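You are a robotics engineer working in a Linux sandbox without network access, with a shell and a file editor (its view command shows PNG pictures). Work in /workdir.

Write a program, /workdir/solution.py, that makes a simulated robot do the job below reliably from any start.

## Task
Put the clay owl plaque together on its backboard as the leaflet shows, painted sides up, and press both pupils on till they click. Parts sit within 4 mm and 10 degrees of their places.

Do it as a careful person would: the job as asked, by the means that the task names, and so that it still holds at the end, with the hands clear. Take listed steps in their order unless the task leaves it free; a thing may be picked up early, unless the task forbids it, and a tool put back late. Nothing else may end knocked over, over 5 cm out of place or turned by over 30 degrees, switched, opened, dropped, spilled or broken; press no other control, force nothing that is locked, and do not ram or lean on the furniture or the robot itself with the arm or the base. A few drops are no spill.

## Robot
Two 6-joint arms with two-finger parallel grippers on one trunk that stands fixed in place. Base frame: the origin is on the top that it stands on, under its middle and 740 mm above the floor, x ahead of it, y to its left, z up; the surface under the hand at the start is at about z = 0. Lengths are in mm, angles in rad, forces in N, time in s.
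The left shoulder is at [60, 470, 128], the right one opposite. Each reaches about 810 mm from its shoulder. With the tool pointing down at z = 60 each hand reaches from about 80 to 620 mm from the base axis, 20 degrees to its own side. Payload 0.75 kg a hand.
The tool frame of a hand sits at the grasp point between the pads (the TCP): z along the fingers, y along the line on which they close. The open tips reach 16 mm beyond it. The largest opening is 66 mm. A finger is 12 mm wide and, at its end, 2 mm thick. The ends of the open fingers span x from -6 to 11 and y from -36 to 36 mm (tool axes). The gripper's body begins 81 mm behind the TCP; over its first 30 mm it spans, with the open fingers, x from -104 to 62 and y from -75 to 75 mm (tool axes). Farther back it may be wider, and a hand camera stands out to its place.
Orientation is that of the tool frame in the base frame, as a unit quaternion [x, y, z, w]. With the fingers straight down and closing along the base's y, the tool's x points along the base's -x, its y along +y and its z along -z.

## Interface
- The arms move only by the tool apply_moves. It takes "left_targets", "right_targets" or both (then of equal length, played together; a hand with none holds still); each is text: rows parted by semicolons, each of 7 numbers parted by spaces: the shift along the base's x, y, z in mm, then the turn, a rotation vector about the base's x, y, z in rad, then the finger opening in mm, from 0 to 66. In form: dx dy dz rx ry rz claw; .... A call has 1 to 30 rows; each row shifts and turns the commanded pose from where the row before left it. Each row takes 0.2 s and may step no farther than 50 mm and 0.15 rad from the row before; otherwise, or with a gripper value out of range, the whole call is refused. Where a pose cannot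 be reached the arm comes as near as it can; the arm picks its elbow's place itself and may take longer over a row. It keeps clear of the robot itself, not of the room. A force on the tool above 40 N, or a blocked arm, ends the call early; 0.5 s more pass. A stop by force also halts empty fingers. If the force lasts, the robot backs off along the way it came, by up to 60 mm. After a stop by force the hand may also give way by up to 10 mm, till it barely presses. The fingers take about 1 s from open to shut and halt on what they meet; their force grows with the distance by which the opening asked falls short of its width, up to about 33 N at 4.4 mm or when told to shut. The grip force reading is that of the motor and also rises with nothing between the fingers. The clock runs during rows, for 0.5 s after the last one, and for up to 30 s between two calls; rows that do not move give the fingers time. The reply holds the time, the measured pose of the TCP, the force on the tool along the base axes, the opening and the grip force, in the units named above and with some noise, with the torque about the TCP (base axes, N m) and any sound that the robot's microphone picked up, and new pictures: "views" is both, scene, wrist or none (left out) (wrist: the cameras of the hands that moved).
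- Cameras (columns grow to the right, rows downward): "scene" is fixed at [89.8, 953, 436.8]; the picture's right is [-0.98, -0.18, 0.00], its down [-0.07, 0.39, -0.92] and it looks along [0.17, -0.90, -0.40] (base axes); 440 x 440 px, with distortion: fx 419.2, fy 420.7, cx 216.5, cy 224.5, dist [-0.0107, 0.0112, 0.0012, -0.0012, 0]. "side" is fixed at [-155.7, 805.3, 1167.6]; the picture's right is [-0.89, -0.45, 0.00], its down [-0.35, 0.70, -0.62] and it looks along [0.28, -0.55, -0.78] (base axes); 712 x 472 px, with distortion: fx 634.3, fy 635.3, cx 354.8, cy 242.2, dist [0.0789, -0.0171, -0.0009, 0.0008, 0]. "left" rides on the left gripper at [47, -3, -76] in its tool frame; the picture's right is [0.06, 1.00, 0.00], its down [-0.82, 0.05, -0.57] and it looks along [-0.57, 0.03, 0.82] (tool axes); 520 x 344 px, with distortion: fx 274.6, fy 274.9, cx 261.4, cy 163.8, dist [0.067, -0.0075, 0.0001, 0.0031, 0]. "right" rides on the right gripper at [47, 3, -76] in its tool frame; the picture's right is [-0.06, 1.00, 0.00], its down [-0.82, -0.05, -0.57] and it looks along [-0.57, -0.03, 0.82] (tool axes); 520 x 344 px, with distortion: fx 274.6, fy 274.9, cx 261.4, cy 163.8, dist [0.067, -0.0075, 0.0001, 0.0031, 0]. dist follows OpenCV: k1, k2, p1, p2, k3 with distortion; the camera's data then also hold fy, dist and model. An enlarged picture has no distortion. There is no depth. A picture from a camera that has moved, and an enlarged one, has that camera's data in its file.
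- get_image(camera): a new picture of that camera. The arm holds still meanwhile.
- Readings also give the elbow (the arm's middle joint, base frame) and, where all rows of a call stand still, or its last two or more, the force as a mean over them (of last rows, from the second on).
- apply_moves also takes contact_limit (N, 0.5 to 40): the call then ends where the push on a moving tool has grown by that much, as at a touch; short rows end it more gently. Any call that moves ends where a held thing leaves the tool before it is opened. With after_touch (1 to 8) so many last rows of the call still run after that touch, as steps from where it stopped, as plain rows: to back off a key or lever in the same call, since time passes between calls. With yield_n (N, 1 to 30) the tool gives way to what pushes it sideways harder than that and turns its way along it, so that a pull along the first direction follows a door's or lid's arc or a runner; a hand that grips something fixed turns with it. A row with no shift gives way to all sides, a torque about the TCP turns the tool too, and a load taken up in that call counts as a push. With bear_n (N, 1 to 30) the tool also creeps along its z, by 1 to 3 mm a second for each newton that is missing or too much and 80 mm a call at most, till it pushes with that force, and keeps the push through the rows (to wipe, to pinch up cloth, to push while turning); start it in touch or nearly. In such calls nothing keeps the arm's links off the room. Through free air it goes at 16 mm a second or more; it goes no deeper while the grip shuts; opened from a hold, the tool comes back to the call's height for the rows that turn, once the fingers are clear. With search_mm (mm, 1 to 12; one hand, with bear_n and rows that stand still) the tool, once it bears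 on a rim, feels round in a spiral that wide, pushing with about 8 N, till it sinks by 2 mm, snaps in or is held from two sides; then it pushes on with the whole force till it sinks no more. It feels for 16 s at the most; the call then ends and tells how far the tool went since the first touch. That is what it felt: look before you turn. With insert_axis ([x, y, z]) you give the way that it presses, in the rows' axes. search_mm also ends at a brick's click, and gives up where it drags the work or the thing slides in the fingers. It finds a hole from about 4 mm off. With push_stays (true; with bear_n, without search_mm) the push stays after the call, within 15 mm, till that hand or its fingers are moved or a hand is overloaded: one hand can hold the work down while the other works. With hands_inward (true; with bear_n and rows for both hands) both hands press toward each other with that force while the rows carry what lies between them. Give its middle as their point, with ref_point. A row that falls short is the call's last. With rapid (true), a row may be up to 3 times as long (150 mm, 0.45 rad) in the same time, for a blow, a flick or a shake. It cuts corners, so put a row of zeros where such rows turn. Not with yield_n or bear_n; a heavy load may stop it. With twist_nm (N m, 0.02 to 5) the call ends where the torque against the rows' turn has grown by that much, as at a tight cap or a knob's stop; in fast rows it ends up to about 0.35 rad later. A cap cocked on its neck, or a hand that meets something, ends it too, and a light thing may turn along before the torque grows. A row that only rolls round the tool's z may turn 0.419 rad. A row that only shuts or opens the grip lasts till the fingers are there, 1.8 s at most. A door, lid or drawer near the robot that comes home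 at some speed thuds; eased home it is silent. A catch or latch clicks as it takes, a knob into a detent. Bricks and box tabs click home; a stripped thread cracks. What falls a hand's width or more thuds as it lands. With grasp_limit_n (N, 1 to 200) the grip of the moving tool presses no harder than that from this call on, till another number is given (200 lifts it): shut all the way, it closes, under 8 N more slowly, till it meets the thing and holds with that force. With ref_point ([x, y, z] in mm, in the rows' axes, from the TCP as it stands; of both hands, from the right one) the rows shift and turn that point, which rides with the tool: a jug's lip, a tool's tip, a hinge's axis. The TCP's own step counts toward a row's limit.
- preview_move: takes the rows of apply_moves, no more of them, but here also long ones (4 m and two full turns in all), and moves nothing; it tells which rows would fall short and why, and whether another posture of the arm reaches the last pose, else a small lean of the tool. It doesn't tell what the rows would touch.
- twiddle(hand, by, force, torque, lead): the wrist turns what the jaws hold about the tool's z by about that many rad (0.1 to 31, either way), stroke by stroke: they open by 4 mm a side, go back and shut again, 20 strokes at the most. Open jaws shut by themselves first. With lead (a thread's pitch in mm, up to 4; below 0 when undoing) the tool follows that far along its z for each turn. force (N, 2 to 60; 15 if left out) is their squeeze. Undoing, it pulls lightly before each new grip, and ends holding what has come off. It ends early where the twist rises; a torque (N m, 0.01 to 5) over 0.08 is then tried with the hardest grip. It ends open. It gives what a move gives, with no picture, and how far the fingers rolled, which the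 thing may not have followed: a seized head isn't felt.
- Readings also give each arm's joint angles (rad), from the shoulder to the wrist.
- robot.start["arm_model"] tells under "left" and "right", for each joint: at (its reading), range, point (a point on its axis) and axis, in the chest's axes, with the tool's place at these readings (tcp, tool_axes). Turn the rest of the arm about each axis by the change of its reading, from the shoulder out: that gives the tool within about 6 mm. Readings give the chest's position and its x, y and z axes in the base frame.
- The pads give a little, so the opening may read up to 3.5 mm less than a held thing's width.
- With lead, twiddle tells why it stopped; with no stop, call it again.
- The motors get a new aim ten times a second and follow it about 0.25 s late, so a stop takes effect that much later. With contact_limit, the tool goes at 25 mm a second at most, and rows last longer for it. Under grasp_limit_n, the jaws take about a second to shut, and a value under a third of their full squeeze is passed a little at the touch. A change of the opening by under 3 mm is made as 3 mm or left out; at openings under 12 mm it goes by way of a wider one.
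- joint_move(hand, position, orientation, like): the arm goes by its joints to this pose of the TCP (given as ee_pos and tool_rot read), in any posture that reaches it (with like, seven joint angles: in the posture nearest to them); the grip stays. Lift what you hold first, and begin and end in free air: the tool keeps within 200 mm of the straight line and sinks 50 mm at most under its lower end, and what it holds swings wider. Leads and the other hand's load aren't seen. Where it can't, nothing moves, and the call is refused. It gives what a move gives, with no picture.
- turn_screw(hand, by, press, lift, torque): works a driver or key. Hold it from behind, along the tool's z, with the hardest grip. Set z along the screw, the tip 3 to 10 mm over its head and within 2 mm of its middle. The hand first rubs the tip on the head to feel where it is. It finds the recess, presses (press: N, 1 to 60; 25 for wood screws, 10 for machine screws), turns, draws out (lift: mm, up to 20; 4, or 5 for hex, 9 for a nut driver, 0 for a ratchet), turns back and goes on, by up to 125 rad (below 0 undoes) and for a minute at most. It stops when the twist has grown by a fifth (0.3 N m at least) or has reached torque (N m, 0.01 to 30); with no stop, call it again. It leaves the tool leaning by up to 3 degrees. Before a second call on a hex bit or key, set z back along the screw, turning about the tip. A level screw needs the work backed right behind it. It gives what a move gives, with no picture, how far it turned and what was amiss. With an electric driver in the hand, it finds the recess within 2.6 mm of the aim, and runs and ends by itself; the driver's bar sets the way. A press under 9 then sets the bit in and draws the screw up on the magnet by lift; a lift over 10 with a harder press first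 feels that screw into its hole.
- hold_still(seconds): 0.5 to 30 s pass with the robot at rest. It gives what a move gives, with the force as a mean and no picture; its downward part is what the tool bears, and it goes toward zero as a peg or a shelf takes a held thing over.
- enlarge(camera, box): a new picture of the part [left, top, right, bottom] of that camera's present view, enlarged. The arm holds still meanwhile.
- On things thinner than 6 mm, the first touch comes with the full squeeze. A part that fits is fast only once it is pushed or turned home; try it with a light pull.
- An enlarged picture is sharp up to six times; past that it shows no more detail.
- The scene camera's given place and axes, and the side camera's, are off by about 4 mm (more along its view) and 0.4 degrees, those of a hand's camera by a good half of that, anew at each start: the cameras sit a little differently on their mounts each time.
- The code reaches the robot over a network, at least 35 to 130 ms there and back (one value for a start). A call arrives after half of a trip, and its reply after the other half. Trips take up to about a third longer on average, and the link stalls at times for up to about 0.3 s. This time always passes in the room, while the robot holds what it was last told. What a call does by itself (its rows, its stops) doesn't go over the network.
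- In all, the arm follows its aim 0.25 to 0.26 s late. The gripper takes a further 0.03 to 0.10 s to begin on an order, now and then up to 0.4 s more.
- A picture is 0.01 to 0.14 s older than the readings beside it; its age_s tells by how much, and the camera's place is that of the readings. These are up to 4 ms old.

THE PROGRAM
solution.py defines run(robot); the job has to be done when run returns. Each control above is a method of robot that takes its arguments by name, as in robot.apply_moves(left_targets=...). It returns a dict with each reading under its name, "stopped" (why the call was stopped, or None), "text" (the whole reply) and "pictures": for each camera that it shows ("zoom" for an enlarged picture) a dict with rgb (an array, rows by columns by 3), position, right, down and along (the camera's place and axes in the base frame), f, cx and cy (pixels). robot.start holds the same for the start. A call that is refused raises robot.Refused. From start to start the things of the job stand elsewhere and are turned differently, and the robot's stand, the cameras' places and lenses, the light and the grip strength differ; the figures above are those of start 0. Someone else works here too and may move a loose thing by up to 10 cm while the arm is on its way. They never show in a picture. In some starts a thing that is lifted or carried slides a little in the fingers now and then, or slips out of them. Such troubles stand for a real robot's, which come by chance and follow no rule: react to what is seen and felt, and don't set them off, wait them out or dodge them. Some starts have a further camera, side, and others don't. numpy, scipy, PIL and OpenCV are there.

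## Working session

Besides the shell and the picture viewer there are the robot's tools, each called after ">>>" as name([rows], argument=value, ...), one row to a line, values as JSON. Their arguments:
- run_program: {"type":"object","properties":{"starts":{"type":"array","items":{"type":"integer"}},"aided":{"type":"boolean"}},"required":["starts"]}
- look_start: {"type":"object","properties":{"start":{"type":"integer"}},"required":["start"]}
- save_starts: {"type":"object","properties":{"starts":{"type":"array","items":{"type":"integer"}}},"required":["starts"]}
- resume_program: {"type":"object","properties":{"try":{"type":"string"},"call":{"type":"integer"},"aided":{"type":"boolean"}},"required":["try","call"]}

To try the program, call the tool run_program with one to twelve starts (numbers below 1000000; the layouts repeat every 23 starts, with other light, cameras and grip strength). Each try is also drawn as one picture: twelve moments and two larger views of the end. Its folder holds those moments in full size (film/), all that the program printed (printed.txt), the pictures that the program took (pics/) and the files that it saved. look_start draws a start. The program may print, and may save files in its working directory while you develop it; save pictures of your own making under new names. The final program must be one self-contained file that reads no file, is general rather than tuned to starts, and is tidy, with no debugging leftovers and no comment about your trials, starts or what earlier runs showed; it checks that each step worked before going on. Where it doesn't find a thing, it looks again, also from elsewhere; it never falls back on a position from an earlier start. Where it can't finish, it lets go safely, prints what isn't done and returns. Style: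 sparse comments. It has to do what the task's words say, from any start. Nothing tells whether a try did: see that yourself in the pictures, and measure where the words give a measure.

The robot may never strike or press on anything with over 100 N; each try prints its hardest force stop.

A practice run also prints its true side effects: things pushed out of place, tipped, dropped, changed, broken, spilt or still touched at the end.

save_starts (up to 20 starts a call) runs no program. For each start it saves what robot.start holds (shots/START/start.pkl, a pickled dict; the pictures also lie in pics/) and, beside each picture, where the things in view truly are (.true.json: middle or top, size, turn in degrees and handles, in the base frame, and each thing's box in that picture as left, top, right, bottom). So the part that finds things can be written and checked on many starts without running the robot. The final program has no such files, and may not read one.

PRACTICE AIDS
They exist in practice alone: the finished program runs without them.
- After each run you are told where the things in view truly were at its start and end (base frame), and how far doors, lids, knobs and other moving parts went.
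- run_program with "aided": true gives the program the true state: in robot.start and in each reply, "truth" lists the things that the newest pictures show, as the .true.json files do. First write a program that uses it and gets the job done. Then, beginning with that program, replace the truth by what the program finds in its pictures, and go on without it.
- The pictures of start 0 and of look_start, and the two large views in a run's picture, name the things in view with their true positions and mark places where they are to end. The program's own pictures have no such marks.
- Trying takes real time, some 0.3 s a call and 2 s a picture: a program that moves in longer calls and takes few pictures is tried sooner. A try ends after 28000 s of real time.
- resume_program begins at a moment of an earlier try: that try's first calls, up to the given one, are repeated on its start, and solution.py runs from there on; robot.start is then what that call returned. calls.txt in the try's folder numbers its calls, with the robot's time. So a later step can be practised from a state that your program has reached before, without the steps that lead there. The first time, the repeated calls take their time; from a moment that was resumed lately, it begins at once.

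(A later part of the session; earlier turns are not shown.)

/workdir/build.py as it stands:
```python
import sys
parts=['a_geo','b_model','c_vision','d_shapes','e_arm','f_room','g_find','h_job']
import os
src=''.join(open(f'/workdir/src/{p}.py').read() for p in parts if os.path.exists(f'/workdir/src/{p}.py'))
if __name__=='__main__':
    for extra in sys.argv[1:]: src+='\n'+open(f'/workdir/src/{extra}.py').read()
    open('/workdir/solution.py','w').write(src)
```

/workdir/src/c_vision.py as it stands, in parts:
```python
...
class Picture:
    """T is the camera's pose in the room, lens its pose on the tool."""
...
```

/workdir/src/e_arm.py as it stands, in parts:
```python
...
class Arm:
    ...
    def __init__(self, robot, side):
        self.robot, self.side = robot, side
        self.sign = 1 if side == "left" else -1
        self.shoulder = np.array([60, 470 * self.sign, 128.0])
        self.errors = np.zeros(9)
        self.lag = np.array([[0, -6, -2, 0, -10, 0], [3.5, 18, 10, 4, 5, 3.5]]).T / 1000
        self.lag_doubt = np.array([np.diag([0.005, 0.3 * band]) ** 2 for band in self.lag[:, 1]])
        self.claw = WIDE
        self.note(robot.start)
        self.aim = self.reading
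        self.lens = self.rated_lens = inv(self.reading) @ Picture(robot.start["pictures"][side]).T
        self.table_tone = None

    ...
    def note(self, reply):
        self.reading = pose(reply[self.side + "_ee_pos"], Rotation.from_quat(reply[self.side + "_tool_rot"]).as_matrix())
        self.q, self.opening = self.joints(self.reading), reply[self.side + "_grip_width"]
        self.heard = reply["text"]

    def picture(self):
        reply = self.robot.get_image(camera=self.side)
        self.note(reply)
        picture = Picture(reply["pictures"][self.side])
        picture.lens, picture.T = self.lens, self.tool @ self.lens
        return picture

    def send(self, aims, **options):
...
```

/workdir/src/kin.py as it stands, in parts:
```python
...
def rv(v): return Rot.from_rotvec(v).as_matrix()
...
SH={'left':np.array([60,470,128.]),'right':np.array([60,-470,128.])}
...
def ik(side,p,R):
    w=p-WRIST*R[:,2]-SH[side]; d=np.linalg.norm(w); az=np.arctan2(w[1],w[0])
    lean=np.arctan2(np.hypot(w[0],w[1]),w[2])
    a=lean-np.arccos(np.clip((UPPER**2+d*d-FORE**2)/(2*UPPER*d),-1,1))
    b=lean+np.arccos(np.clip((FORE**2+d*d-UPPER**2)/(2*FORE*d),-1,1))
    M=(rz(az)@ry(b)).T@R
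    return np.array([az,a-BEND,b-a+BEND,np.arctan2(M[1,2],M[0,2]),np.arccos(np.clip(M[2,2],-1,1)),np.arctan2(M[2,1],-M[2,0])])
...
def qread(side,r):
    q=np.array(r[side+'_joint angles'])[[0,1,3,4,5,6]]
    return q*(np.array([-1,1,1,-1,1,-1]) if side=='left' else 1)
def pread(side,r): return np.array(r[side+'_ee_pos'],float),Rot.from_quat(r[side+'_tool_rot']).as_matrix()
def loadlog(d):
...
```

>>> run_program(starts=[1,2,3,4,5,7], aided=true)

```text
start 1: the program crashed; ended at 8 s after 5 calls; force stops 0; side effects: none; picture: runs/008_start1/film.png
truly, at the start (base frame, mm): plaque backboard middle [335.0, -10.0, 26.0], turned -90.0 degrees; long breast piece middle [244.0, 157.0, 5.0], turned -94.0 degrees; medium breast piece middle [509.0, 222.0, 5.0], turned -177.0 degrees; short breast piece middle [524.0, -424.0, 5.0], turned 39.0 degrees; long left wing middle [269.0, 381.0, 5.0], turned 26.0 degrees; medium left wing middle [288.0, 251.0, 5.0], turned -168.0 degrees; short left wing middle [145.0, -84.0, 5.0], turned 0.0 degrees; long right wing middle [232.0, -171.0, 5.0], turned -91.0 degrees; medium right wing middle [368.0, -167.0, 5.0], turned -78.0 degrees; short right wing middle [159.0, -277.0, 5.0], turned 15.0 degrees; owl head middle [544.0, 367.0, 5.0], turned -135.0 degrees; owl face middle [446.0, -300.0, 10.0], turned -32.0 degrees; owl beak middle [241.0, -325.0, 7.0], turned -72.0 degrees; eye ring middle [298.0, -235.0, 5.0], turned -22.0 degrees; eye ring middle [336.0, -375.0, 5.0], turned 161.0 degrees; clay branch middle [392.0, 333.0, 10.0], turned -97.0 degrees
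truly, at the end (base frame, mm): plaque backboard middle [335.0, -10.0, 26.0], turned -90.0 degrees; long breast piece middle [244.0, 157.0, 5.0], turned -94.0 degrees; medium breast piece middle [509.0, 222.0, 5.0], turned -177.0 degrees; short breast piece middle [524.0, -424.0, 5.0], turned 39.0 degrees; long left wing middle [269.0, 381.0, 5.0], turned 26.0 degrees; medium left wing middle [288.0, 251.0, 5.0], turned -168.0 degrees; short left wing middle [145.0, -84.0, 5.0], turned 0.0 degrees; long right wing middle [232.0, -171.0, 5.0], turned -91.0 degrees; medium right wing middle [368.0, -167.0, 5.0], turned -78.0 degrees; short right wing middle [159.0, -277.0, 5.0], turned 15.0 degrees; owl head middle [544.0, 367.0, 5.0], turned -135.0 degrees; owl face middle [446.0, -300.0, 10.0], turned -32.0 degrees; owl beak middle [241.0, -325.0, 7.0], turned -72.0 degrees; eye ring middle [298.0, -235.0, 5.0], turned -22.0 degrees; eye ring middle [336.0, -375.0, 5.0], turned 161.0 degrees; clay branch middle [392.0, 333.0, 10.0], turned -97.0 degrees
Traceback (most recent call last):
  File "solution.py", line 734, in run
    a.picture()
    ~~~~~~~~~^^
  File "solution.py", line 633, in picture
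    self.note(reply)
    ~~~~~~~~~^^^^^^^
  File "solution.py", line 627, in note
    self.reading = pose(reply[self.side + "_ee_pos"], Rotation.from_quat(reply[self.side + "_tool_rot"]).as_matrix())
                        ~~~~~^^^^^^^^^^^^^^^^^^^^^^^
KeyError: 'left_ee_pos'

start 2: the program crashed; ended at 8 s after 5 calls; force stops 0; side effects: none; picture: runs/008_start2/film.png
truly, at the start (base frame, mm): plaque backboard middle [340.0, -53.0, 26.0], turned -89.0 degrees; long breast piece middle [229.0, 133.0, 5.0], turned -89.0 degrees; medium breast piece middle [473.0, 126.0, 5.0], turned 85.0 degrees; short breast piece middle [402.0, -513.0, 5.0], turned -85.0 degrees; long left wing middle [330.0, 435.0, 5.0], turned 120.0 degrees; medium left wing middle [161.0, 252.0, 5.0], turned 122.0 degrees; short left wing middle [359.0, 103.0, 5.0], turned 117.0 degrees; long right wing middle [306.0, -189.0, 5.0], turned -90.0 degrees; medium right wing middle [98.0, -243.0, 5.0], turned 125.0 degrees; short right wing middle [298.0, -384.0, 5.0], turned 149.0 degrees; owl head middle [508.0, 355.0, 5.0], turned -101.0 degrees; owl face middle [465.0, -426.0, 10.0], turned -9.0 degrees; owl beak middle [105.0, -36.0, 7.0], turned -39.0 degrees; eye ring middle [168.0, -337.0, 5.0], turned 74.0 degrees; eye ring middle [430.0, -210.0, 5.0], turned 79.0 degrees; clay branch middle [377.0, 246.0, 10.0], turned -91.0 degrees
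truly, at the end (base frame, mm): plaque backboard middle [340.0, -53.0, 26.0], turned -89.0 degrees; long breast piece middle [229.0, 133.0, 5.0], turned -89.0 degrees; medium breast piece middle [473.0, 126.0, 5.0], turned 85.0 degrees; short breast piece middle [402.0, -513.0, 5.0], turned -85.0 degrees; long left wing middle [330.0, 435.0, 5.0], turned 120.0 degrees; medium left wing middle [161.0, 252.0, 5.0], turned 122.0 degrees; short left wing middle [359.0, 103.0, 5.0], turned 117.0 degrees; long right wing middle [306.0, -189.0, 5.0], turned -90.0 degrees; medium right wing middle [98.0, -243.0, 5.0], turned 125.0 degrees; short right wing middle [298.0, -384.0, 5.0], turned 149.0 degrees; owl head middle [508.0, 355.0, 5.0], turned -101.0 degrees; owl face middle [465.0, -426.0, 10.0], turned -9.0 degrees; owl beak middle [105.0, -36.0, 7.0], turned -39.0 degrees; eye ring middle [168.0, -337.0, 5.0], turned 74.0 degrees; eye ring middle [430.0, -210.0, 5.0], turned 79.0 degrees; clay branch middle [377.0, 246.0, 10.0], turned -91.0 degrees
Traceback (most recent call last):
  File "solution.py", line 734, in run
    a.picture()
    ~~~~~~~~~^^
  File "solution.py", line 633, in picture
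    self.note(reply)
    ~~~~~~~~~^^^^^^^
  File "solution.py", line 627, in note
    self.reading = pose(reply[self.side + "_ee_pos"], Rotation.from_quat(reply[self.side + "_tool_rot"]).as_matrix())
                        ~~~~~^^^^^^^^^^^^^^^^^^^^^^^
KeyError: 'left_ee_pos'

start 3: the program crashed; ended at 8 s after 5 calls; force stops 0; side effects: none; picture: runs/008_start3/film.png
truly, at the start (base frame, mm): plaque backboard middle [399.0, 44.0, 26.0], turned -95.0 degrees; long breast piece middle [162.0, 78.0, 5.0], turned -93.0 degrees; medium breast piece middle [467.0, 256.0, 5.0], turned -1.0 degrees; short breast piece middle [548.0, -268.0, 5.0], turned -174.0 degrees; long left wing middle [116.0, 210.0, 5.0], turned 164.0 degrees; medium left wing middle [222.0, 404.0, 5.0], turned -174.0 degrees; short left wing middle [236.0, 253.0, 5.0], turned -50.0 degrees; long right wing middle [360.0, -142.0, 5.0], turned -15.0 degrees; medium right wing middle [173.0, -16.0, 5.0], turned 11.0 degrees; short right wing middle [143.0, -300.0, 5.0], turned -73.0 degrees; owl head middle [496.0, 377.0, 5.0], turned -17.0 degrees; owl face middle [462.0, -169.0, 10.0], turned 130.0 degrees; owl beak middle [276.0, -150.0, 7.0], turned -180.0 degrees; eye ring middle [340.0, -266.0, 5.0], turned 94.0 degrees; eye ring middle [338.0, -317.0, 5.0], turned -76.0 degrees; clay branch middle [376.0, 355.0, 10.0], turned -88.0 degrees
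truly, at the end (base frame, mm): plaque backboard middle [399.0, 44.0, 26.0], turned -95.0 degrees; long breast piece middle [162.0, 78.0, 5.0], turned -93.0 degrees; medium breast piece middle [467.0, 256.0, 5.0], turned -1.0 degrees; short breast piece middle [548.0, -268.0, 5.0], turned -174.0 degrees; long left wing middle [116.0, 210.0, 5.0], turned 164.0 degrees; medium left wing middle [222.0, 404.0, 5.0], turned -174.0 degrees; short left wing middle [236.0, 253.0, 5.0], turned -50.0 degrees; long right wing middle [360.0, -142.0, 5.0], turned -15.0 degrees; medium right wing middle [173.0, -16.0, 5.0], turned 11.0 degrees; short right wing middle [143.0, -300.0, 5.0], turned -73.0 degrees; owl head middle [496.0, 377.0, 5.0], turned -17.0 degrees; owl face middle [462.0, -169.0, 10.0], turned 130.0 degrees; owl beak middle [276.0, -150.0, 7.0], turned -180.0 degrees; eye ring middle [340.0, -266.0, 5.0], turned 94.0 degrees; eye ring middle [338.0, -317.0, 5.0], turned -76.0 degrees; clay branch middle [376.0, 355.0, 10.0], turned -88.0 degrees
Traceback (most recent call last):
  File "solution.py", line 734, in run
    a.picture()
    ~~~~~~~~~^^
  File "solution.py", line 633, in picture
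    self.note(reply)
    ~~~~~~~~~^^^^^^^
  File "solution.py", line 627, in note
    self.reading = pose(reply[self.side + "_ee_pos"], Rotation.from_quat(reply[self.side + "_tool_rot"]).as_matrix())
                        ~~~~~^^^^^^^^^^^^^^^^^^^^^^^
KeyError: 'left_ee_pos'

start 4: the program crashed; ended at 9 s after 5 calls; force stops 0; side effects: none; picture: runs/008_start4/film.png
truly, at the start (base frame, mm): plaque backboard middle [340.0, 41.0, 26.0], turned 90.0 degrees; long breast piece middle [219.0, 213.0, 5.0], turned -111.0 degrees; medium breast piece middle [417.0, 195.0, 5.0], turned -79.0 degrees; short breast piece middle [301.0, -146.0, 5.0], turned 78.0 degrees; long left wing middle [222.0, 465.0, 5.0], turned -79.0 degrees; medium left wing middle [258.0, 347.0, 5.0], turned -88.0 degrees; short left wing middle [75.0, 320.0, 5.0], turned -167.0 degrees; long right wing middle [76.0, -208.0, 5.0], turned 78.0 degrees; medium right wing middle [159.0, -111.0, 5.0], turned 78.0 degrees; short right wing middle [124.0, -288.0, 5.0], turned -131.0 degrees; owl head middle [529.0, 348.0, 5.0], turned -47.0 degrees; owl face middle [370.0, -234.0, 10.0], turned -173.0 degrees; owl beak middle [318.0, -347.0, 7.0], turned -67.0 degrees; eye ring middle [210.0, -299.0, 5.0], turned -75.0 degrees; eye ring middle [236.0, -161.0, 5.0], turned -99.0 degrees; clay branch middle [379.0, 368.0, 10.0], turned -83.0 degrees
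truly, at the end (base frame, mm): plaque backboard middle [340.0, 41.0, 26.0], turned 90.0 degrees; long breast piece middle [219.0, 213.0, 5.0], turned -111.0 degrees; medium breast piece middle [417.0, 195.0, 5.0], turned -79.0 degrees; short breast piece middle [301.0, -146.0, 5.0], turned 78.0 degrees; long left wing middle [222.0, 465.0, 5.0], turned -79.0 degrees; medium left wing middle [258.0, 347.0, 5.0], turned -88.0 degrees; short left wing middle [75.0, 320.0, 5.0], turned -167.0 degrees; long right wing middle [76.0, -208.0, 5.0], turned 78.0 degrees; medium right wing middle [159.0, -111.0, 5.0], turned 78.0 degrees; short right wing middle [124.0, -288.0, 5.0], turned -131.0 degrees; owl head middle [529.0, 348.0, 5.0], turned -47.0 degrees; owl face middle [370.0, -234.0, 10.0], turned -173.0 degrees; owl beak middle [318.0, -347.0, 7.0], turned -67.0 degrees; eye ring middle [210.0, -299.0, 5.0], turned -75.0 degrees; eye ring middle [236.0, -161.0, 5.0], turned -99.0 degrees; clay branch middle [379.0, 368.0, 10.0], turned -83.0 degrees
Traceback (most recent call last):
  File "solution.py", line 734, in run
    a.picture()
    ~~~~~~~~~^^
  File "solution.py", line 633, in picture
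    self.note(reply)
    ~~~~~~~~~^^^^^^^
  File "solution.py", line 627, in note
    self.reading = pose(reply[self.side + "_ee_pos"], Rotation.from_quat(reply[self.side + "_tool_rot"]).as_matrix())
                        ~~~~~^^^^^^^^^^^^^^^^^^^^^^^
KeyError: 'left_ee_pos'

start 5: the program crashed; ended at 8 s after 5 calls; force stops 0; side effects: none; picture: runs/008_start5/film.png
truly, at the start (base frame, mm): plaque backboard middle [330.0, -49.0, 26.0], turned -88.0 degrees; long breast piece middle [278.0, 97.0, 5.0], turned -90.0 degrees; medium breast piece middle [421.0, 105.0, 5.0], turned -89.0 degrees; short breast piece middle [466.0, -205.0, 5.0], turned 59.0 degrees; long left wing middle [261.0, 355.0, 5.0], turned -57.0 degrees; medium left wing middle [305.0, 216.0, 5.0], turned -16.0 degrees; short left wing middle [99.0, 0.0, 5.0], turned -54.0 degrees; long right wing middle [266.0, -216.0, 5.0], turned -88.0 degrees; medium right wing middle [326.0, -395.0, 5.0], turned 124.0 degrees; short right wing middle [222.0, -368.0, 5.0], turned -67.0 degrees; owl head middle [513.0, 310.0, 5.0], turned -33.0 degrees; owl face middle [634.0, -401.0, 10.0], turned 126.0 degrees; owl beak middle [366.0, -202.0, 7.0], turned -165.0 degrees; eye ring middle [419.0, -400.0, 5.0], turned 122.0 degrees; eye ring middle [315.0, -479.0, 5.0], turned -21.0 degrees; clay branch middle [395.0, 245.0, 10.0], turned -90.0 degrees
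truly, at the end (base frame, mm): plaque backboard middle [330.0, -49.0, 26.0], turned -88.0 degrees; long breast piece middle [278.0, 97.0, 5.0], turned -90.0 degrees; medium breast piece middle [421.0, 105.0, 5.0], turned -89.0 degrees; short breast piece middle [466.0, -205.0, 5.0], turned 59.0 degrees; long left wing middle [261.0, 355.0, 5.0], turned -57.0 degrees; medium left wing middle [305.0, 216.0, 5.0], turned -16.0 degrees; short left wing middle [99.0, 0.0, 5.0], turned -54.0 degrees; long right wing middle [266.0, -216.0, 5.0], turned -88.0 degrees; medium right wing middle [326.0, -395.0, 5.0], turned 124.0 degrees; short right wing middle [222.0, -368.0, 5.0], turned -67.0 degrees; owl head middle [513.0, 310.0, 5.0], turned -33.0 degrees; owl face middle [634.0, -401.0, 10.0], turned 126.0 degrees; owl beak middle [366.0, -202.0, 7.0], turned -165.0 degrees; eye ring middle [419.0, -400.0, 5.0], turned 122.0 degrees; eye ring middle [315.0, -479.0, 5.0], turned -21.0 degrees; clay branch middle [395.0, 245.0, 10.0], turned -90.0 degrees
Traceback (most recent call last):
  File "solution.py", line 734, in run
    a.picture()
    ~~~~~~~~~^^
  File "solution.py", line 633, in picture
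    self.note(reply)
    ~~~~~~~~~^^^^^^^
  File "solution.py", line 627, in note
    self.reading = pose(reply[self.side + "_ee_pos"], Rotation.from_quat(reply[self.side + "_tool_rot"]).as_matrix())
                        ~~~~~^^^^^^^^^^^^^^^^^^^^^^^
KeyError: 'left_ee_pos'

start 7: the program crashed; ended at 8 s after 5 calls; force stops 0; side effects: none; picture: runs/008_start7/film.png
truly, at the start (base frame, mm): plaque backboard middle [285.0, -60.0, 26.0], turned -90.0 degrees; long breast piece middle [206.0, 106.0, 5.0], turned -85.0 degrees; medium breast piece middle [363.0, 106.0, 5.0], turned -93.0 degrees; short breast piece middle [327.0, -284.0, 5.0], turned -166.0 degrees; long left wing middle [115.0, 213.0, 5.0], turned -20.0 degrees; medium left wing middle [316.0, 403.0, 5.0], turned -146.0 degrees; short left wing middle [244.0, 203.0, 5.0], turned 14.0 degrees; long right wing middle [461.0, 54.0, 5.0], turned 176.0 degrees; medium right wing middle [234.0, -268.0, 5.0], turned 40.0 degrees; short right wing middle [414.0, -263.0, 5.0], turned -87.0 degrees; owl head middle [498.0, 273.0, 5.0], turned 132.0 degrees; owl face middle [239.0, -556.0, 10.0], turned 56.0 degrees; owl beak middle [97.0, -23.0, 7.0], turned 2.0 degrees; eye ring middle [281.0, -384.0, 5.0], turned 116.0 degrees; eye ring middle [205.0, -432.0, 5.0], turned 56.0 degrees; clay branch middle [344.0, 247.0, 10.0], turned -87.0 degrees
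truly, at the end (base frame, mm): plaque backboard middle [285.0, -60.0, 26.0], turned -90.0 degrees; long breast piece middle [206.0, 106.0, 5.0], turned -85.0 degrees; medium breast piece middle [363.0, 106.0, 5.0], turned -93.0 degrees; short breast piece middle [327.0, -284.0, 5.0], turned -166.0 degrees; long left wing middle [115.0, 213.0, 5.0], turned -20.0 degrees; medium left wing middle [316.0, 403.0, 5.0], turned -146.0 degrees; short left wing middle [244.0, 203.0, 5.0], turned 14.0 degrees; long right wing middle [461.0, 54.0, 5.0], turned 176.0 degrees; medium right wing middle [234.0, -268.0, 5.0], turned 40.0 degrees; short right wing middle [414.0, -263.0, 5.0], turned -87.0 degrees; owl head middle [498.0, 273.0, 5.0], turned 132.0 degrees; owl face middle [239.0, -556.0, 10.0], turned 56.0 degrees; owl beak middle [97.0, -23.0, 7.0], turned 2.0 degrees; eye ring middle [281.0, -384.0, 5.0], turned 116.0 degrees; eye ring middle [205.0, -432.0, 5.0], turned 56.0 degrees; clay branch middle [344.0, 247.0, 10.0], turned -87.0 degrees
Traceback (most recent call last):
  File "solution.py", line 734, in run
    a.picture()
    ~~~~~~~~~^^
  File "solution.py", line 633, in picture
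    self.note(reply)
    ~~~~~~~~~^^^^^^^
  File "solution.py", line 627, in note
    self.reading = pose(reply[self.side + "_ee_pos"], Rotation.from_quat(reply[self.side + "_tool_rot"]).as_matrix())
                        ~~~~~^^^^^^^^^^^^^^^^^^^^^^^
KeyError: 'left_ee_pos'
```

```bash
cd /workdir && python3 - <<'E'
s=open('src/e_arm.py').read()
s=s.replace('''        reply = self.robot.get_image(camera=self.side)
        self.note(reply)
        picture = Picture(reply["pictures"][self.side])
''','''        self.send([self.aim], views="wrist")
        picture = Picture(self.reply["pictures"][self.side])
''').replace('self.heard = reply["text"]','self.reply = reply')
s=s.replace("self.lens = self.rated_lens = ","self.lens = ")
open('src/e_arm.py','w').write(s)
E
python3 build.py dev t; python3 - <<'E'
import sys;sys.path.insert(0,'/workdir/src')
from kin import *
L=loadlog('/workdir/runs/008_start1')
for l in L[1:]: print(l[1],{k:v for k,v in l[2].items() if 'targets' not in k},l[3].get('time'),l[3].get('left_ee_pos'),l[3].get('right_ee_pos'),l[3]['text'][:0])
print(L[1][3]['text'][-300:])
E
```

```text
joint_move {'hand': 'left', 'position': [342.6842707051005, 92.34935871131457, 215.91102282038878], 'orientation': [0.001001193233200685, 0.999995907179164, -0.0012043880691808239, 0.002394302906817951]} 0.8 [342.4, 92.9, 210.9] [306.6, -178.1, 291.8] 
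apply_moves {} 4.2 [305.2, 429.4, 204.1] [306.6, -178.1, 291.8] 
joint_move {'hand': 'right', 'position': [307.41233519683544, -177.23863033669326, 294.675582485953], 'orientation': [-0.0010002861533459795, 0.9999914214680948, 0.002869571506437305, 0.002814600717663339]} 5.0 [305.0, 429.5, 204.2] [307.5, -177.3, 291.5] 
apply_moves {} 8.0 [304.5, 429.8, 204.5] [304.4, -428.7, 206.2] 
get_image {'camera': 'left'} None None None 
1.0, -0.4, 0.1]
right_ft_torque: [0.02, -0.04, 0.01]
right_grip_width: 66.0
right_grasp_force: 0.0
right_joint angles: [0.869, 0.112, 0.0, 1.218, 0.0, 1.822, 0.867]
right_elbow: [120.1, -399.1, 420.1]
chest position: [-0.0, -0.0, 128.0]
chest axes: [[1.0, 0.0, 0.0], [0.0, 1.0, 0.0], [0.0, 0.0, 1.0]]
```

>>> run_program(starts=[1], aided=true)

```text
start 1: the program ran to its end; ended at 192 s after 111 calls; force stops 0; side effects: none; picture: runs/009_start1/film.png
truly, at the start (base frame, mm): plaque backboard middle [335.0, -10.0, 26.0], turned -90.0 degrees; long breast piece middle [244.0, 157.0, 5.0], turned -94.0 degrees; medium breast piece middle [509.0, 222.0, 5.0], turned -177.0 degrees; short breast piece middle [524.0, -424.0, 5.0], turned 39.0 degrees; long left wing middle [269.0, 381.0, 5.0], turned 26.0 degrees; medium left wing middle [288.0, 251.0, 5.0], turned -168.0 degrees; short left wing middle [145.0, -84.0, 5.0], turned 0.0 degrees; long right wing middle [232.0, -171.0, 5.0], turned -91.0 degrees; medium right wing middle [368.0, -167.0, 5.0], turned -78.0 degrees; short right wing middle [159.0, -277.0, 5.0], turned 15.0 degrees; owl head middle [544.0, 367.0, 5.0], turned -135.0 degrees; owl face middle [446.0, -300.0, 10.0], turned -32.0 degrees; owl beak middle [241.0, -325.0, 7.0], turned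 -72.0 degrees; eye ring middle [298.0, -235.0, 5.0], turned -22.0 degrees; eye ring middle [336.0, -375.0, 5.0], turned 161.0 degrees; clay branch middle [392.0, 333.0, 10.0], turned -97.0 degrees
truly, at the end (base frame, mm): plaque backboard middle [335.0, -10.0, 26.0], turned -90.0 degrees; long breast piece middle [244.0, 157.0, 5.0], turned -94.0 degrees; medium breast piece middle [509.0, 222.0, 5.0], turned -177.0 degrees; short breast piece middle [524.0, -424.0, 5.0], turned 39.0 degrees; long left wing middle [269.0, 381.0, 5.0], turned 26.0 degrees; medium left wing middle [288.0, 251.0, 5.0], turned -168.0 degrees; short left wing middle [145.0, -84.0, 5.0], turned 0.0 degrees; long right wing middle [232.0, -171.0, 5.0], turned -91.0 degrees; medium right wing middle [368.0, -167.0, 5.0], turned -78.0 degrees; short right wing middle [159.0, -277.0, 5.0], turned 15.0 degrees; owl head middle [544.0, 367.0, 5.0], turned -135.0 degrees; owl face middle [446.0, -300.0, 10.0], turned -32.0 degrees; owl beak middle [241.0, -325.0, 7.0], turned -72.0 degrees; eye ring middle [298.0, -235.0, 5.0], turned -22.0 degrees; eye ring middle [336.0, -375.0, 5.0], turned 161.0 degrees; clay branch middle [392.0, 333.0, 10.0], turned -97.0 degrees
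skip 280 330 2.6
l (0, 0, 0) [5.1 3.7 7.5] [-0.6  0.6 -1. ] [-1.4 -1.3  1.3] [-0.7 -0.7  1.1] [-1.3 -0.3  0.4] [-0.3  0.6  0.2]
l (0, 0, -10) [-1.  -1.2  2.7] [-1.7 -1.3  1.7] [-0.1  0.5  1. ] [ 0.3 -0.   0.7] [-0.2 -0.1  0.1]
l (1.5, 0, 0) [ 0.1 -0.2  0.3] [-0.  -0.   0.1]
l (0, 1.5, 0) [-0.4  0.3  0.5] [0.6 0.3 1.3] [ 0.4 -0.6  1. ] [ 0.4 -0.6  0.6] [0.3 0.7 0.1] [ 0.2 -0.1  0.1]
l (-1, -1, 0) [-1.   1.3 -0.8] [ 0.7 -0.9  1.5] [-0.5  0.4 -1.8] [-1.3  0.4 -0.8] [-0.4 -0.7  1.3] [-0.1  0.2 -0.2]
l (0, 0, -10) [ 0.2  0.9 -1.9] [ 1.1  0.2 -1.5] [ 0.9  0.2 -1.5] [ 0.8 -0.1  0.2] [ 0.3  0.7 -0.8] [ 0.   0.  -0.1]
l (0, 0, 15) [-0.1 -1.2  3.5] [-1.6  1.3 -2.5] [-0.2  0.5 -1. ] [-0.1  0.3 -0.6] [ 0.2  0.1 -0.1]
l (0, 0, -15) [ 0.2 -0.3  0.1] [-0.1 -0.1  0.2]
[  3.9 -25.1 -12.9   0.3   6.4   0.7   3.4  20.6   2.8   2.6   3.2   2.4]
skip 280 330 2.6
r (0, 0, 0) [-4.3 -0.5  3.2] [-3.2  3.1  3.4] [-3.5  1.9  1.8] [-2.5  4.7  5.8] [-3.   5.5  5.8] [ 0.7 -0.7  0.8]
r (0, 0, -10) [-5.   3.1 -0.1] [0.8 0.  2.5] [-0.6 -0.6 -1.9] [ 0.4 -0.8  2. ] [ 0.8 -0.2  2. ] [ 0.  -0.3  0.1]
r (1.5, 0, 0) [1.  1.3 8.5] [-0.1  0.2  5.3] [-0.2  0.1  5. ] [0.  0.2 5.8] [0.6 0.7 5.4] [ 0.6 -0.3  0.1]
r (0, 1.5, 0) [0.4 0.3 1.6] [-0.1 -0.3  1.7] [-0.2 -0.2  1.4] [-0.1 -0.2  1. ] [ 0.1  0.2 -0.1] [-0.1  0.1  0. ]
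r (-1, -1, 0) [-0.7 -0.1  0.2] [-0.4 -0.  -0.1] [-0.6 -0.4 -0.6] [-0.5 -0.5 -0.3] [-0.8 -0.9 -0.7] [-0.3  0.2  0. ]
r (0, 0, -10) [-0.8 -0.9 -1.2] [-1.3 -0.2 -0.3] [-0.7  0.6  1. ] [-0.6  0.5  1.3] [0.1 0.8 0.9] [ 0.1 -0.1  0. ]
r (0, 0, 15) [-0.1  0.5  1.1] [-0.5 -0.2 -0.3] [-0.3 -0.1 -0.1] [-0.1  0.1 -0.1]
r (0, 0, -15) [ 0.  -0.7 -1.1] [ 0.  -0.2 -0.1] [-0.   0.  -0.1]
[  0.7 -34.    5.3  -0.7  -3.6   0.6   3.   21.4   6.6   2.3   4.6   2.2]
```

```bash
cd /workdir && cat > an4.py <<'E'
import sys; sys.path.insert(0,'src')
from kin import *
np.set_printoptions(suppress=True,linewidth=200,precision=1,formatter={'float':lambda v:'%5.1f'%v})
def trace(d):
  L=loadlog(d);out=[]
  cmd={s:pread(s,L[0][3]) for s in SH}
  for n,name,kw,r,t in L[1:]:
    if name=='joint_move': cmd[kw['hand']]=np.array(kw['position']),Rot.from_quat(kw['orientation']).as_matrix()
    if name!='apply_moves': continue
    for s in SH:
        if s+'_targets' in kw:
            p,R=cmd[s];Q=[]
            for row in kw[s+'_targets'].split(';'):
                v=np.array(row.split(),float);p=p+v[:3];R=rv(v[3:6])@R;Q.append(ik(s,p,R))
            cmd[s]=p,R
            out.append((n,s,np.array(Q),qread(s,r),ik(s,*pread(s,r)),r))
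  return out
if __name__=='__main__':
  T=trace(sys.argv[1]);s=sys.argv[2];T=[t for t in T if t[1]==s];a,b=int(sys.argv[3]),int(sys.argv[4])
  print(T[a][3]*1000)
  for p,t in zip(T[a:b],T[a+1:b+1]):
    print(t[0],len(t[2]),'dcmd',(t[2][-1]-p[2][-1])[[0,1,2,4]]*1e3,'dq',(t[4]-p[4])[[0,1,2,4]]*1e3,'lag',(t[2][-1]-t[4])[[0,1,2,4]]*1e3,'dqr',(t[3]-p[3])[[0,1,2,4]]*1e3)
E
python3 an4.py runs/009_start1 left 17 52; python3 an4.py runs/009_start1 right 17 40
```

```text
[-841.0 291.0 1347.0 -302.0 1695.0 -1070.0]
22 13 dcmd [ 41.1 -320.8 414.5 -512.6] dq [ 44.0 -328.4 413.0 -509.5] lag [  4.0 -28.6  -3.3  -1.5] dqr [ 43.0 -328.0 412.0 -510.0]
23 1 dcmd [  0.0   0.0   0.0   0.0] dq [ -0.2  -0.2   0.3  -0.1] lag [  4.2 -28.4  -3.6  -1.4] dqr [  0.0   0.0   0.0   0.0]
24 17 dcmd [-153.4 721.7 -755.7 284.0] dq [-151.3 696.7 -740.3 282.5] lag [  2.2  -3.4 -19.0  -0.0] dqr [-150.0 697.0 -740.0 281.0]
25 3 dcmd [ -8.3   6.0   1.9  -6.8] dq [-10.9   4.4   5.0 -16.1] lag [  4.8  -1.8 -22.1   9.2] dqr [-12.0   5.0   6.0 -14.0]
26 4 dcmd [ 12.5 -32.6 -21.3  25.4] dq [ 10.7   1.4 -30.9  31.6] lag [  6.6 -35.7 -12.5   3.0] dqr [ 12.0   0.0 -30.0  30.0]
27 3 dcmd [  1.2   0.0  22.1 -11.3] dq [  3.5  -1.4  10.1  -6.0] lag [  4.3 -34.3  -0.6  -2.3] dqr [  4.0   0.0   9.0  -5.0]
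28 3 dcmd [ -5.5  -1.2 -14.6   5.2] dq [ -3.4  -0.4   0.1  -0.4] lag [  2.3 -35.1 -15.2   3.3] dqr [ -4.0   0.0   0.0   1.0]
29 3 dcmd [  4.3   0.7  -0.2   0.7] dq [  0.3   0.2  -2.7  -0.3] lag [  6.3 -34.6 -12.6   4.3] dqr [  0.0  -2.0  -2.0  -1.0]
30 4 dcmd [  1.1  35.0  37.6 -34.5] dq [  0.9   7.1  28.6 -30.1] lag [  6.5  -6.8  -3.6  -0.1] dqr [  0.0   7.0  28.0 -32.0]
31 3 dcmd [ -0.3 -32.1 -14.8   6.9] dq [  1.6  -0.6  -2.4   1.3] lag [  4.6 -38.3 -16.0   5.5] dqr [  2.0   2.0  -4.0   4.0]
32 3 dcmd [ -3.2  -2.1   7.0  -2.5] dq [ -0.8  -0.7  -1.2  -1.1] lag [  2.3 -39.6  -7.8   4.2] dqr [  0.0  -2.0  -1.0  -2.0]
33 3 dcmd [  1.4  -1.2   4.5   1.8] dq [ -0.3   0.9  -2.6   6.1] lag [  4.0 -41.8  -0.7  -0.2] dqr [  0.0   0.0   0.0   5.0]
34 3 dcmd [  4.3  21.8 -17.6  -1.4] dq [  3.1  -0.4  -0.6  -3.4] lag [  5.2 -19.5 -17.8   1.9] dqr [  2.0   0.0  -2.0  -2.0]
35 3 dcmd [  1.2 -24.9  20.5  -2.4] dq [  0.4  -0.4   1.3   1.1] lag [  6.0 -44.1   1.4  -1.7] dqr [  0.0   0.0   2.0   0.0]
36 3 dcmd [ -0.2  -2.5   4.2  -1.9] dq [  0.7  -0.5   3.5  -1.1] lag [  5.1 -46.1   2.1  -2.5] dqr [  2.0  -2.0   3.0  -1.0]
37 3 dcmd [ -1.5  -1.9   1.1  -1.1] dq [ -0.2  -1.0   0.9   2.2] lag [  3.8 -47.0   2.3  -5.8] dqr [  0.0   0.0   0.0   1.0]
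38 3 dcmd [  0.3  -1.2  -0.1  -2.5] dq [  0.0  -0.2  -0.9   1.2] lag [  4.1 -48.1   3.1  -9.5] dqr [  0.0   0.0   0.0   0.0]
39 3 dcmd [ -0.0  -1.1   0.5  -3.2] dq [  0.9  -2.5   2.7  -8.3] lag [  3.1 -46.7   0.9  -4.3] dqr [  0.0  -1.0   0.0  -7.0]
40 3 dcmd [ -5.7  29.5 -18.3   8.9] dq [ -2.7   1.5  -5.6  -1.0] lag [  0.1 -18.7 -11.9   5.6] dqr [ -2.0   0.0  -3.0   0.0]
41 3 dcmd [  2.4 -16.1  16.5   3.2] dq [ -0.5  -0.7   9.0   3.3] lag [  3.1 -34.0  -4.4   5.5] dqr [  0.0   0.0   8.0   2.0]
42 3 dcmd [  0.8   8.2 -14.4  -1.8] dq [ -0.1  -1.4  -8.5   1.6] lag [  4.0 -24.4 -10.2   2.1] dqr [  0.0   0.0 -10.0   5.0]
43 3 dcmd [  0.1  13.1  10.8  -4.8] dq [  0.6   1.6   0.6  -3.3] lag [  3.5 -12.9  -0.0   0.6] dqr [  0.0   0.0   3.0  -5.0]
44 3 dcmd [ -0.8 -15.0   1.3   6.5] dq [ -0.4  -1.2   9.1  -3.5] lag [  3.1 -26.7  -7.9  10.6] dqr [  0.0   0.0   7.0  -3.0]
45 4 dcmd [  0.5  20.6  18.4 -35.3] dq [ -1.5   1.6  20.0 -29.3] lag [  5.2  -7.8  -9.5   4.7] dqr [ -2.0   1.0  19.0 -28.0]
46 3 dcmd [  1.3   3.8  -8.1  11.8] dq [ -0.1   2.7  -3.5   9.2] lag [  6.5  -6.7 -14.1   7.2] dqr [  0.0   2.0   0.0   7.0]
47 3 dcmd [  1.2   1.5   2.1  -6.5] dq [  0.3   0.5  -0.9   0.4] lag [  7.5  -5.7 -11.1   0.3] dqr [  0.0   0.0  -1.0   0.0]
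48 3 dcmd [  0.7   1.2   1.5  -1.8] dq [  0.7   2.7   0.9  -0.8] lag [  7.5  -7.2 -10.4  -0.6] dqr [  0.0   4.0   0.0   0.0]
49 3 dcmd [ -0.8 -20.5  -1.4  -1.0] dq [ -0.3   1.0  -5.1   1.4] lag [  6.9 -28.7  -6.7  -3.0] dqr [  0.0   0.0  -4.0   1.0]
50 4 dcmd [  0.4 -24.0 -36.7  48.5] dq [  2.8  -3.2 -30.2  43.4] lag [  4.6 -49.5 -13.2   2.1] dqr [  2.0  -4.0 -29.0  42.0]
51 3 dcmd [ -4.1  -5.4   2.8  -7.3] dq [ -0.8 -10.3  -1.8 -10.7] lag [  1.2 -44.6  -8.7   5.5] dqr [  0.0 -10.0  -2.0 -10.0]
52 3 dcmd [  1.0  40.7   2.1   6.0] dq [ -1.4   0.6   4.0   2.7] lag [  3.6  -4.5 -10.5   8.8] dqr [  0.0   1.0   2.0   3.0]
53 3 dcmd [  1.9   2.0  -5.0   2.9] dq [  0.7   0.3   0.9   0.0] lag [  4.8  -2.7 -16.4  11.6] dqr [  0.0   0.0   0.0   2.0]
54 4 dcmd [ -1.0  10.1  37.1 -45.0] dq [  0.1  12.4  30.6 -35.9] lag [  3.6  -5.0  -9.9   2.5] dqr [  0.0  13.0  31.0 -38.0]
55 22 dcmd [816.0 -846.2 790.3 381.0] dq [817.1 -833.9 791.1 374.0] lag [  2.6 -17.3 -10.7   9.6] dqr [817.0 -835.0 792.0 375.0]
[833.0 311.0 1321.0 304.0 1714.0 1072.0]
73 13 dcmd [-39.5 -325.8 421.3 -517.2] dq [-41.3 -336.1 432.2 -528.0] lag [  0.8 -38.3   0.9  -1.4] dqr [-41.0 -339.0 435.0 -531.0]
74 1 dcmd [  0.0   0.0   0.0   0.0] dq [  0.3  -1.8   3.1  -3.3] lag [  0.5 -36.5  -2.2   1.9] dqr [  0.0   0.0   2.0   0.0]
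75 17 dcmd [153.4 721.7 -755.7 283.9] dq [150.8 696.2 -754.4 291.7] lag [  3.1 -11.0  -3.5  -5.8] dqr [150.0 695.0 -753.0 288.0]
76 3 dcmd [ -8.3  -6.1   1.8  -6.8] dq [ -4.9  -0.2   0.8 -13.8] lag [ -0.2 -16.9  -2.5   1.2] dqr [ -3.0   0.0   0.0 -12.0]
77 3 dcmd [ -0.0   0.0   0.0  17.3] dq [ -2.9   0.6  -0.4  18.2] lag [  2.7 -17.5  -2.0   0.3] dqr [ -5.0   0.0   0.0  18.0]
78 3 dcmd [ -0.0   0.0   0.0  -5.5] dq [ -0.4   0.1  -5.5   0.6] lag [  3.1 -17.5   3.5  -5.8] dqr [  0.0   1.0  -7.0   1.0]
79 3 dcmd [ -0.0   0.0  20.8  -1.3] dq [  0.4  -1.1  15.4  -3.4] lag [  2.7 -16.4   8.8  -3.7] dqr [  1.0  -1.0  14.0  -3.0]
80 3 dcmd [ -0.0  -3.7 -17.1   6.0] dq [ -0.8   1.3  -2.3   4.2] lag [  3.4 -21.4  -5.9  -1.9] dqr [ -1.0   1.0   0.0   5.0]
81 3 dcmd [ -0.0   9.8  28.5 -38.5] dq [ -0.4   0.7  12.4 -30.3] lag [  3.8 -12.4  10.2 -10.1] dqr [  0.0   0.0  13.0 -31.0]
82 3 dcmd [ 11.5  -8.1   1.8   0.6] dq [ 12.1  -0.1   8.9  -6.0] lag [  3.2 -20.3   3.1  -3.5] dqr [ 12.0   0.0   8.0  -7.0]
83 3 dcmd [ -3.2   0.5 -13.1   6.3] dq [  0.4   0.2 -15.2  11.5] lag [ -0.4 -20.0   5.2  -8.7] dqr [  0.0   2.0 -15.0  14.0]
84 3 dcmd [ -0.5  -1.0  11.0  -9.1] dq [ -1.0   0.5  12.2 -12.5] lag [  0.1 -21.5   4.0  -5.3] dqr [  0.0  -2.0  13.0 -14.0]
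85 3 dcmd [  1.5  -1.1  -4.3   5.2] dq [  0.2   0.7  -1.3   5.0] lag [  1.4 -23.4   0.9  -5.0] dqr [  0.0   2.0  -1.0   3.0]
86 3 dcmd [ -5.2  30.2  -7.7   3.3] dq [ -1.6  11.4   1.5  -2.0] lag [ -2.2  -4.5  -8.3   0.3] dqr [ -2.0  12.0   0.0   0.0]
87 4 dcmd [  2.1 -27.6  -5.8   3.4] dq [ -0.7   0.9 -12.5   7.1] lag [  0.6 -33.1  -1.6  -3.4] dqr [  0.0   2.0 -14.0   9.0]
88 3 dcmd [  1.0  -7.6   6.2  -2.7] dq [ -0.0   0.4  -1.8   1.4] lag [  1.7 -41.1   6.4  -7.5] dqr [  0.0  -2.0   0.0   0.0]
89 3 dcmd [  0.0  -6.8   2.9  -0.1] dq [  0.2  -0.4   3.4  -3.0] lag [  1.5 -47.5   5.9  -4.6] dqr [  0.0   0.0   3.0  -4.0]
90 3 dcmd [ -0.3  -6.4  -1.5   1.7] dq [  0.8  -2.1   2.5   1.3] lag [  0.5 -51.8   1.9  -4.2] dqr [  0.0   0.0   0.0   4.0]
91 3 dcmd [  2.6   0.3 -14.4   4.4] dq [  1.5   1.3 -15.1   9.4] lag [  1.5 -52.9   2.6  -9.2] dqr [  2.0   0.0 -12.0   7.0]
92 3 dcmd [ -1.7  -2.7   7.5  -4.1] dq [ -0.4  -0.4   1.0  -5.1] lag [  0.2 -55.2   9.1  -8.2] dqr [  0.0  -1.0   2.0  -7.0]
93 3 dcmd [  0.4  -2.5   1.6  -0.0] dq [  0.3  -1.3   1.3  -1.2] lag [  0.3 -56.4   9.4  -7.1] dqr [  0.0   0.0   0.0   0.0]
94 3 dcmd [ -0.4  -1.7   0.4   0.2] dq [  0.2  -0.5  -0.5   1.0] lag [ -0.2 -57.6  10.3  -7.8] dqr [  0.0  -2.0   2.0   0.0]
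95 3 dcmd [ -0.1  -1.4  -0.0  -0.1] dq [ -0.4  -6.5   7.9  -5.8] lag [  0.0 -52.5   2.4  -2.1] dqr [  0.0  -5.0   5.0  -2.0]
```

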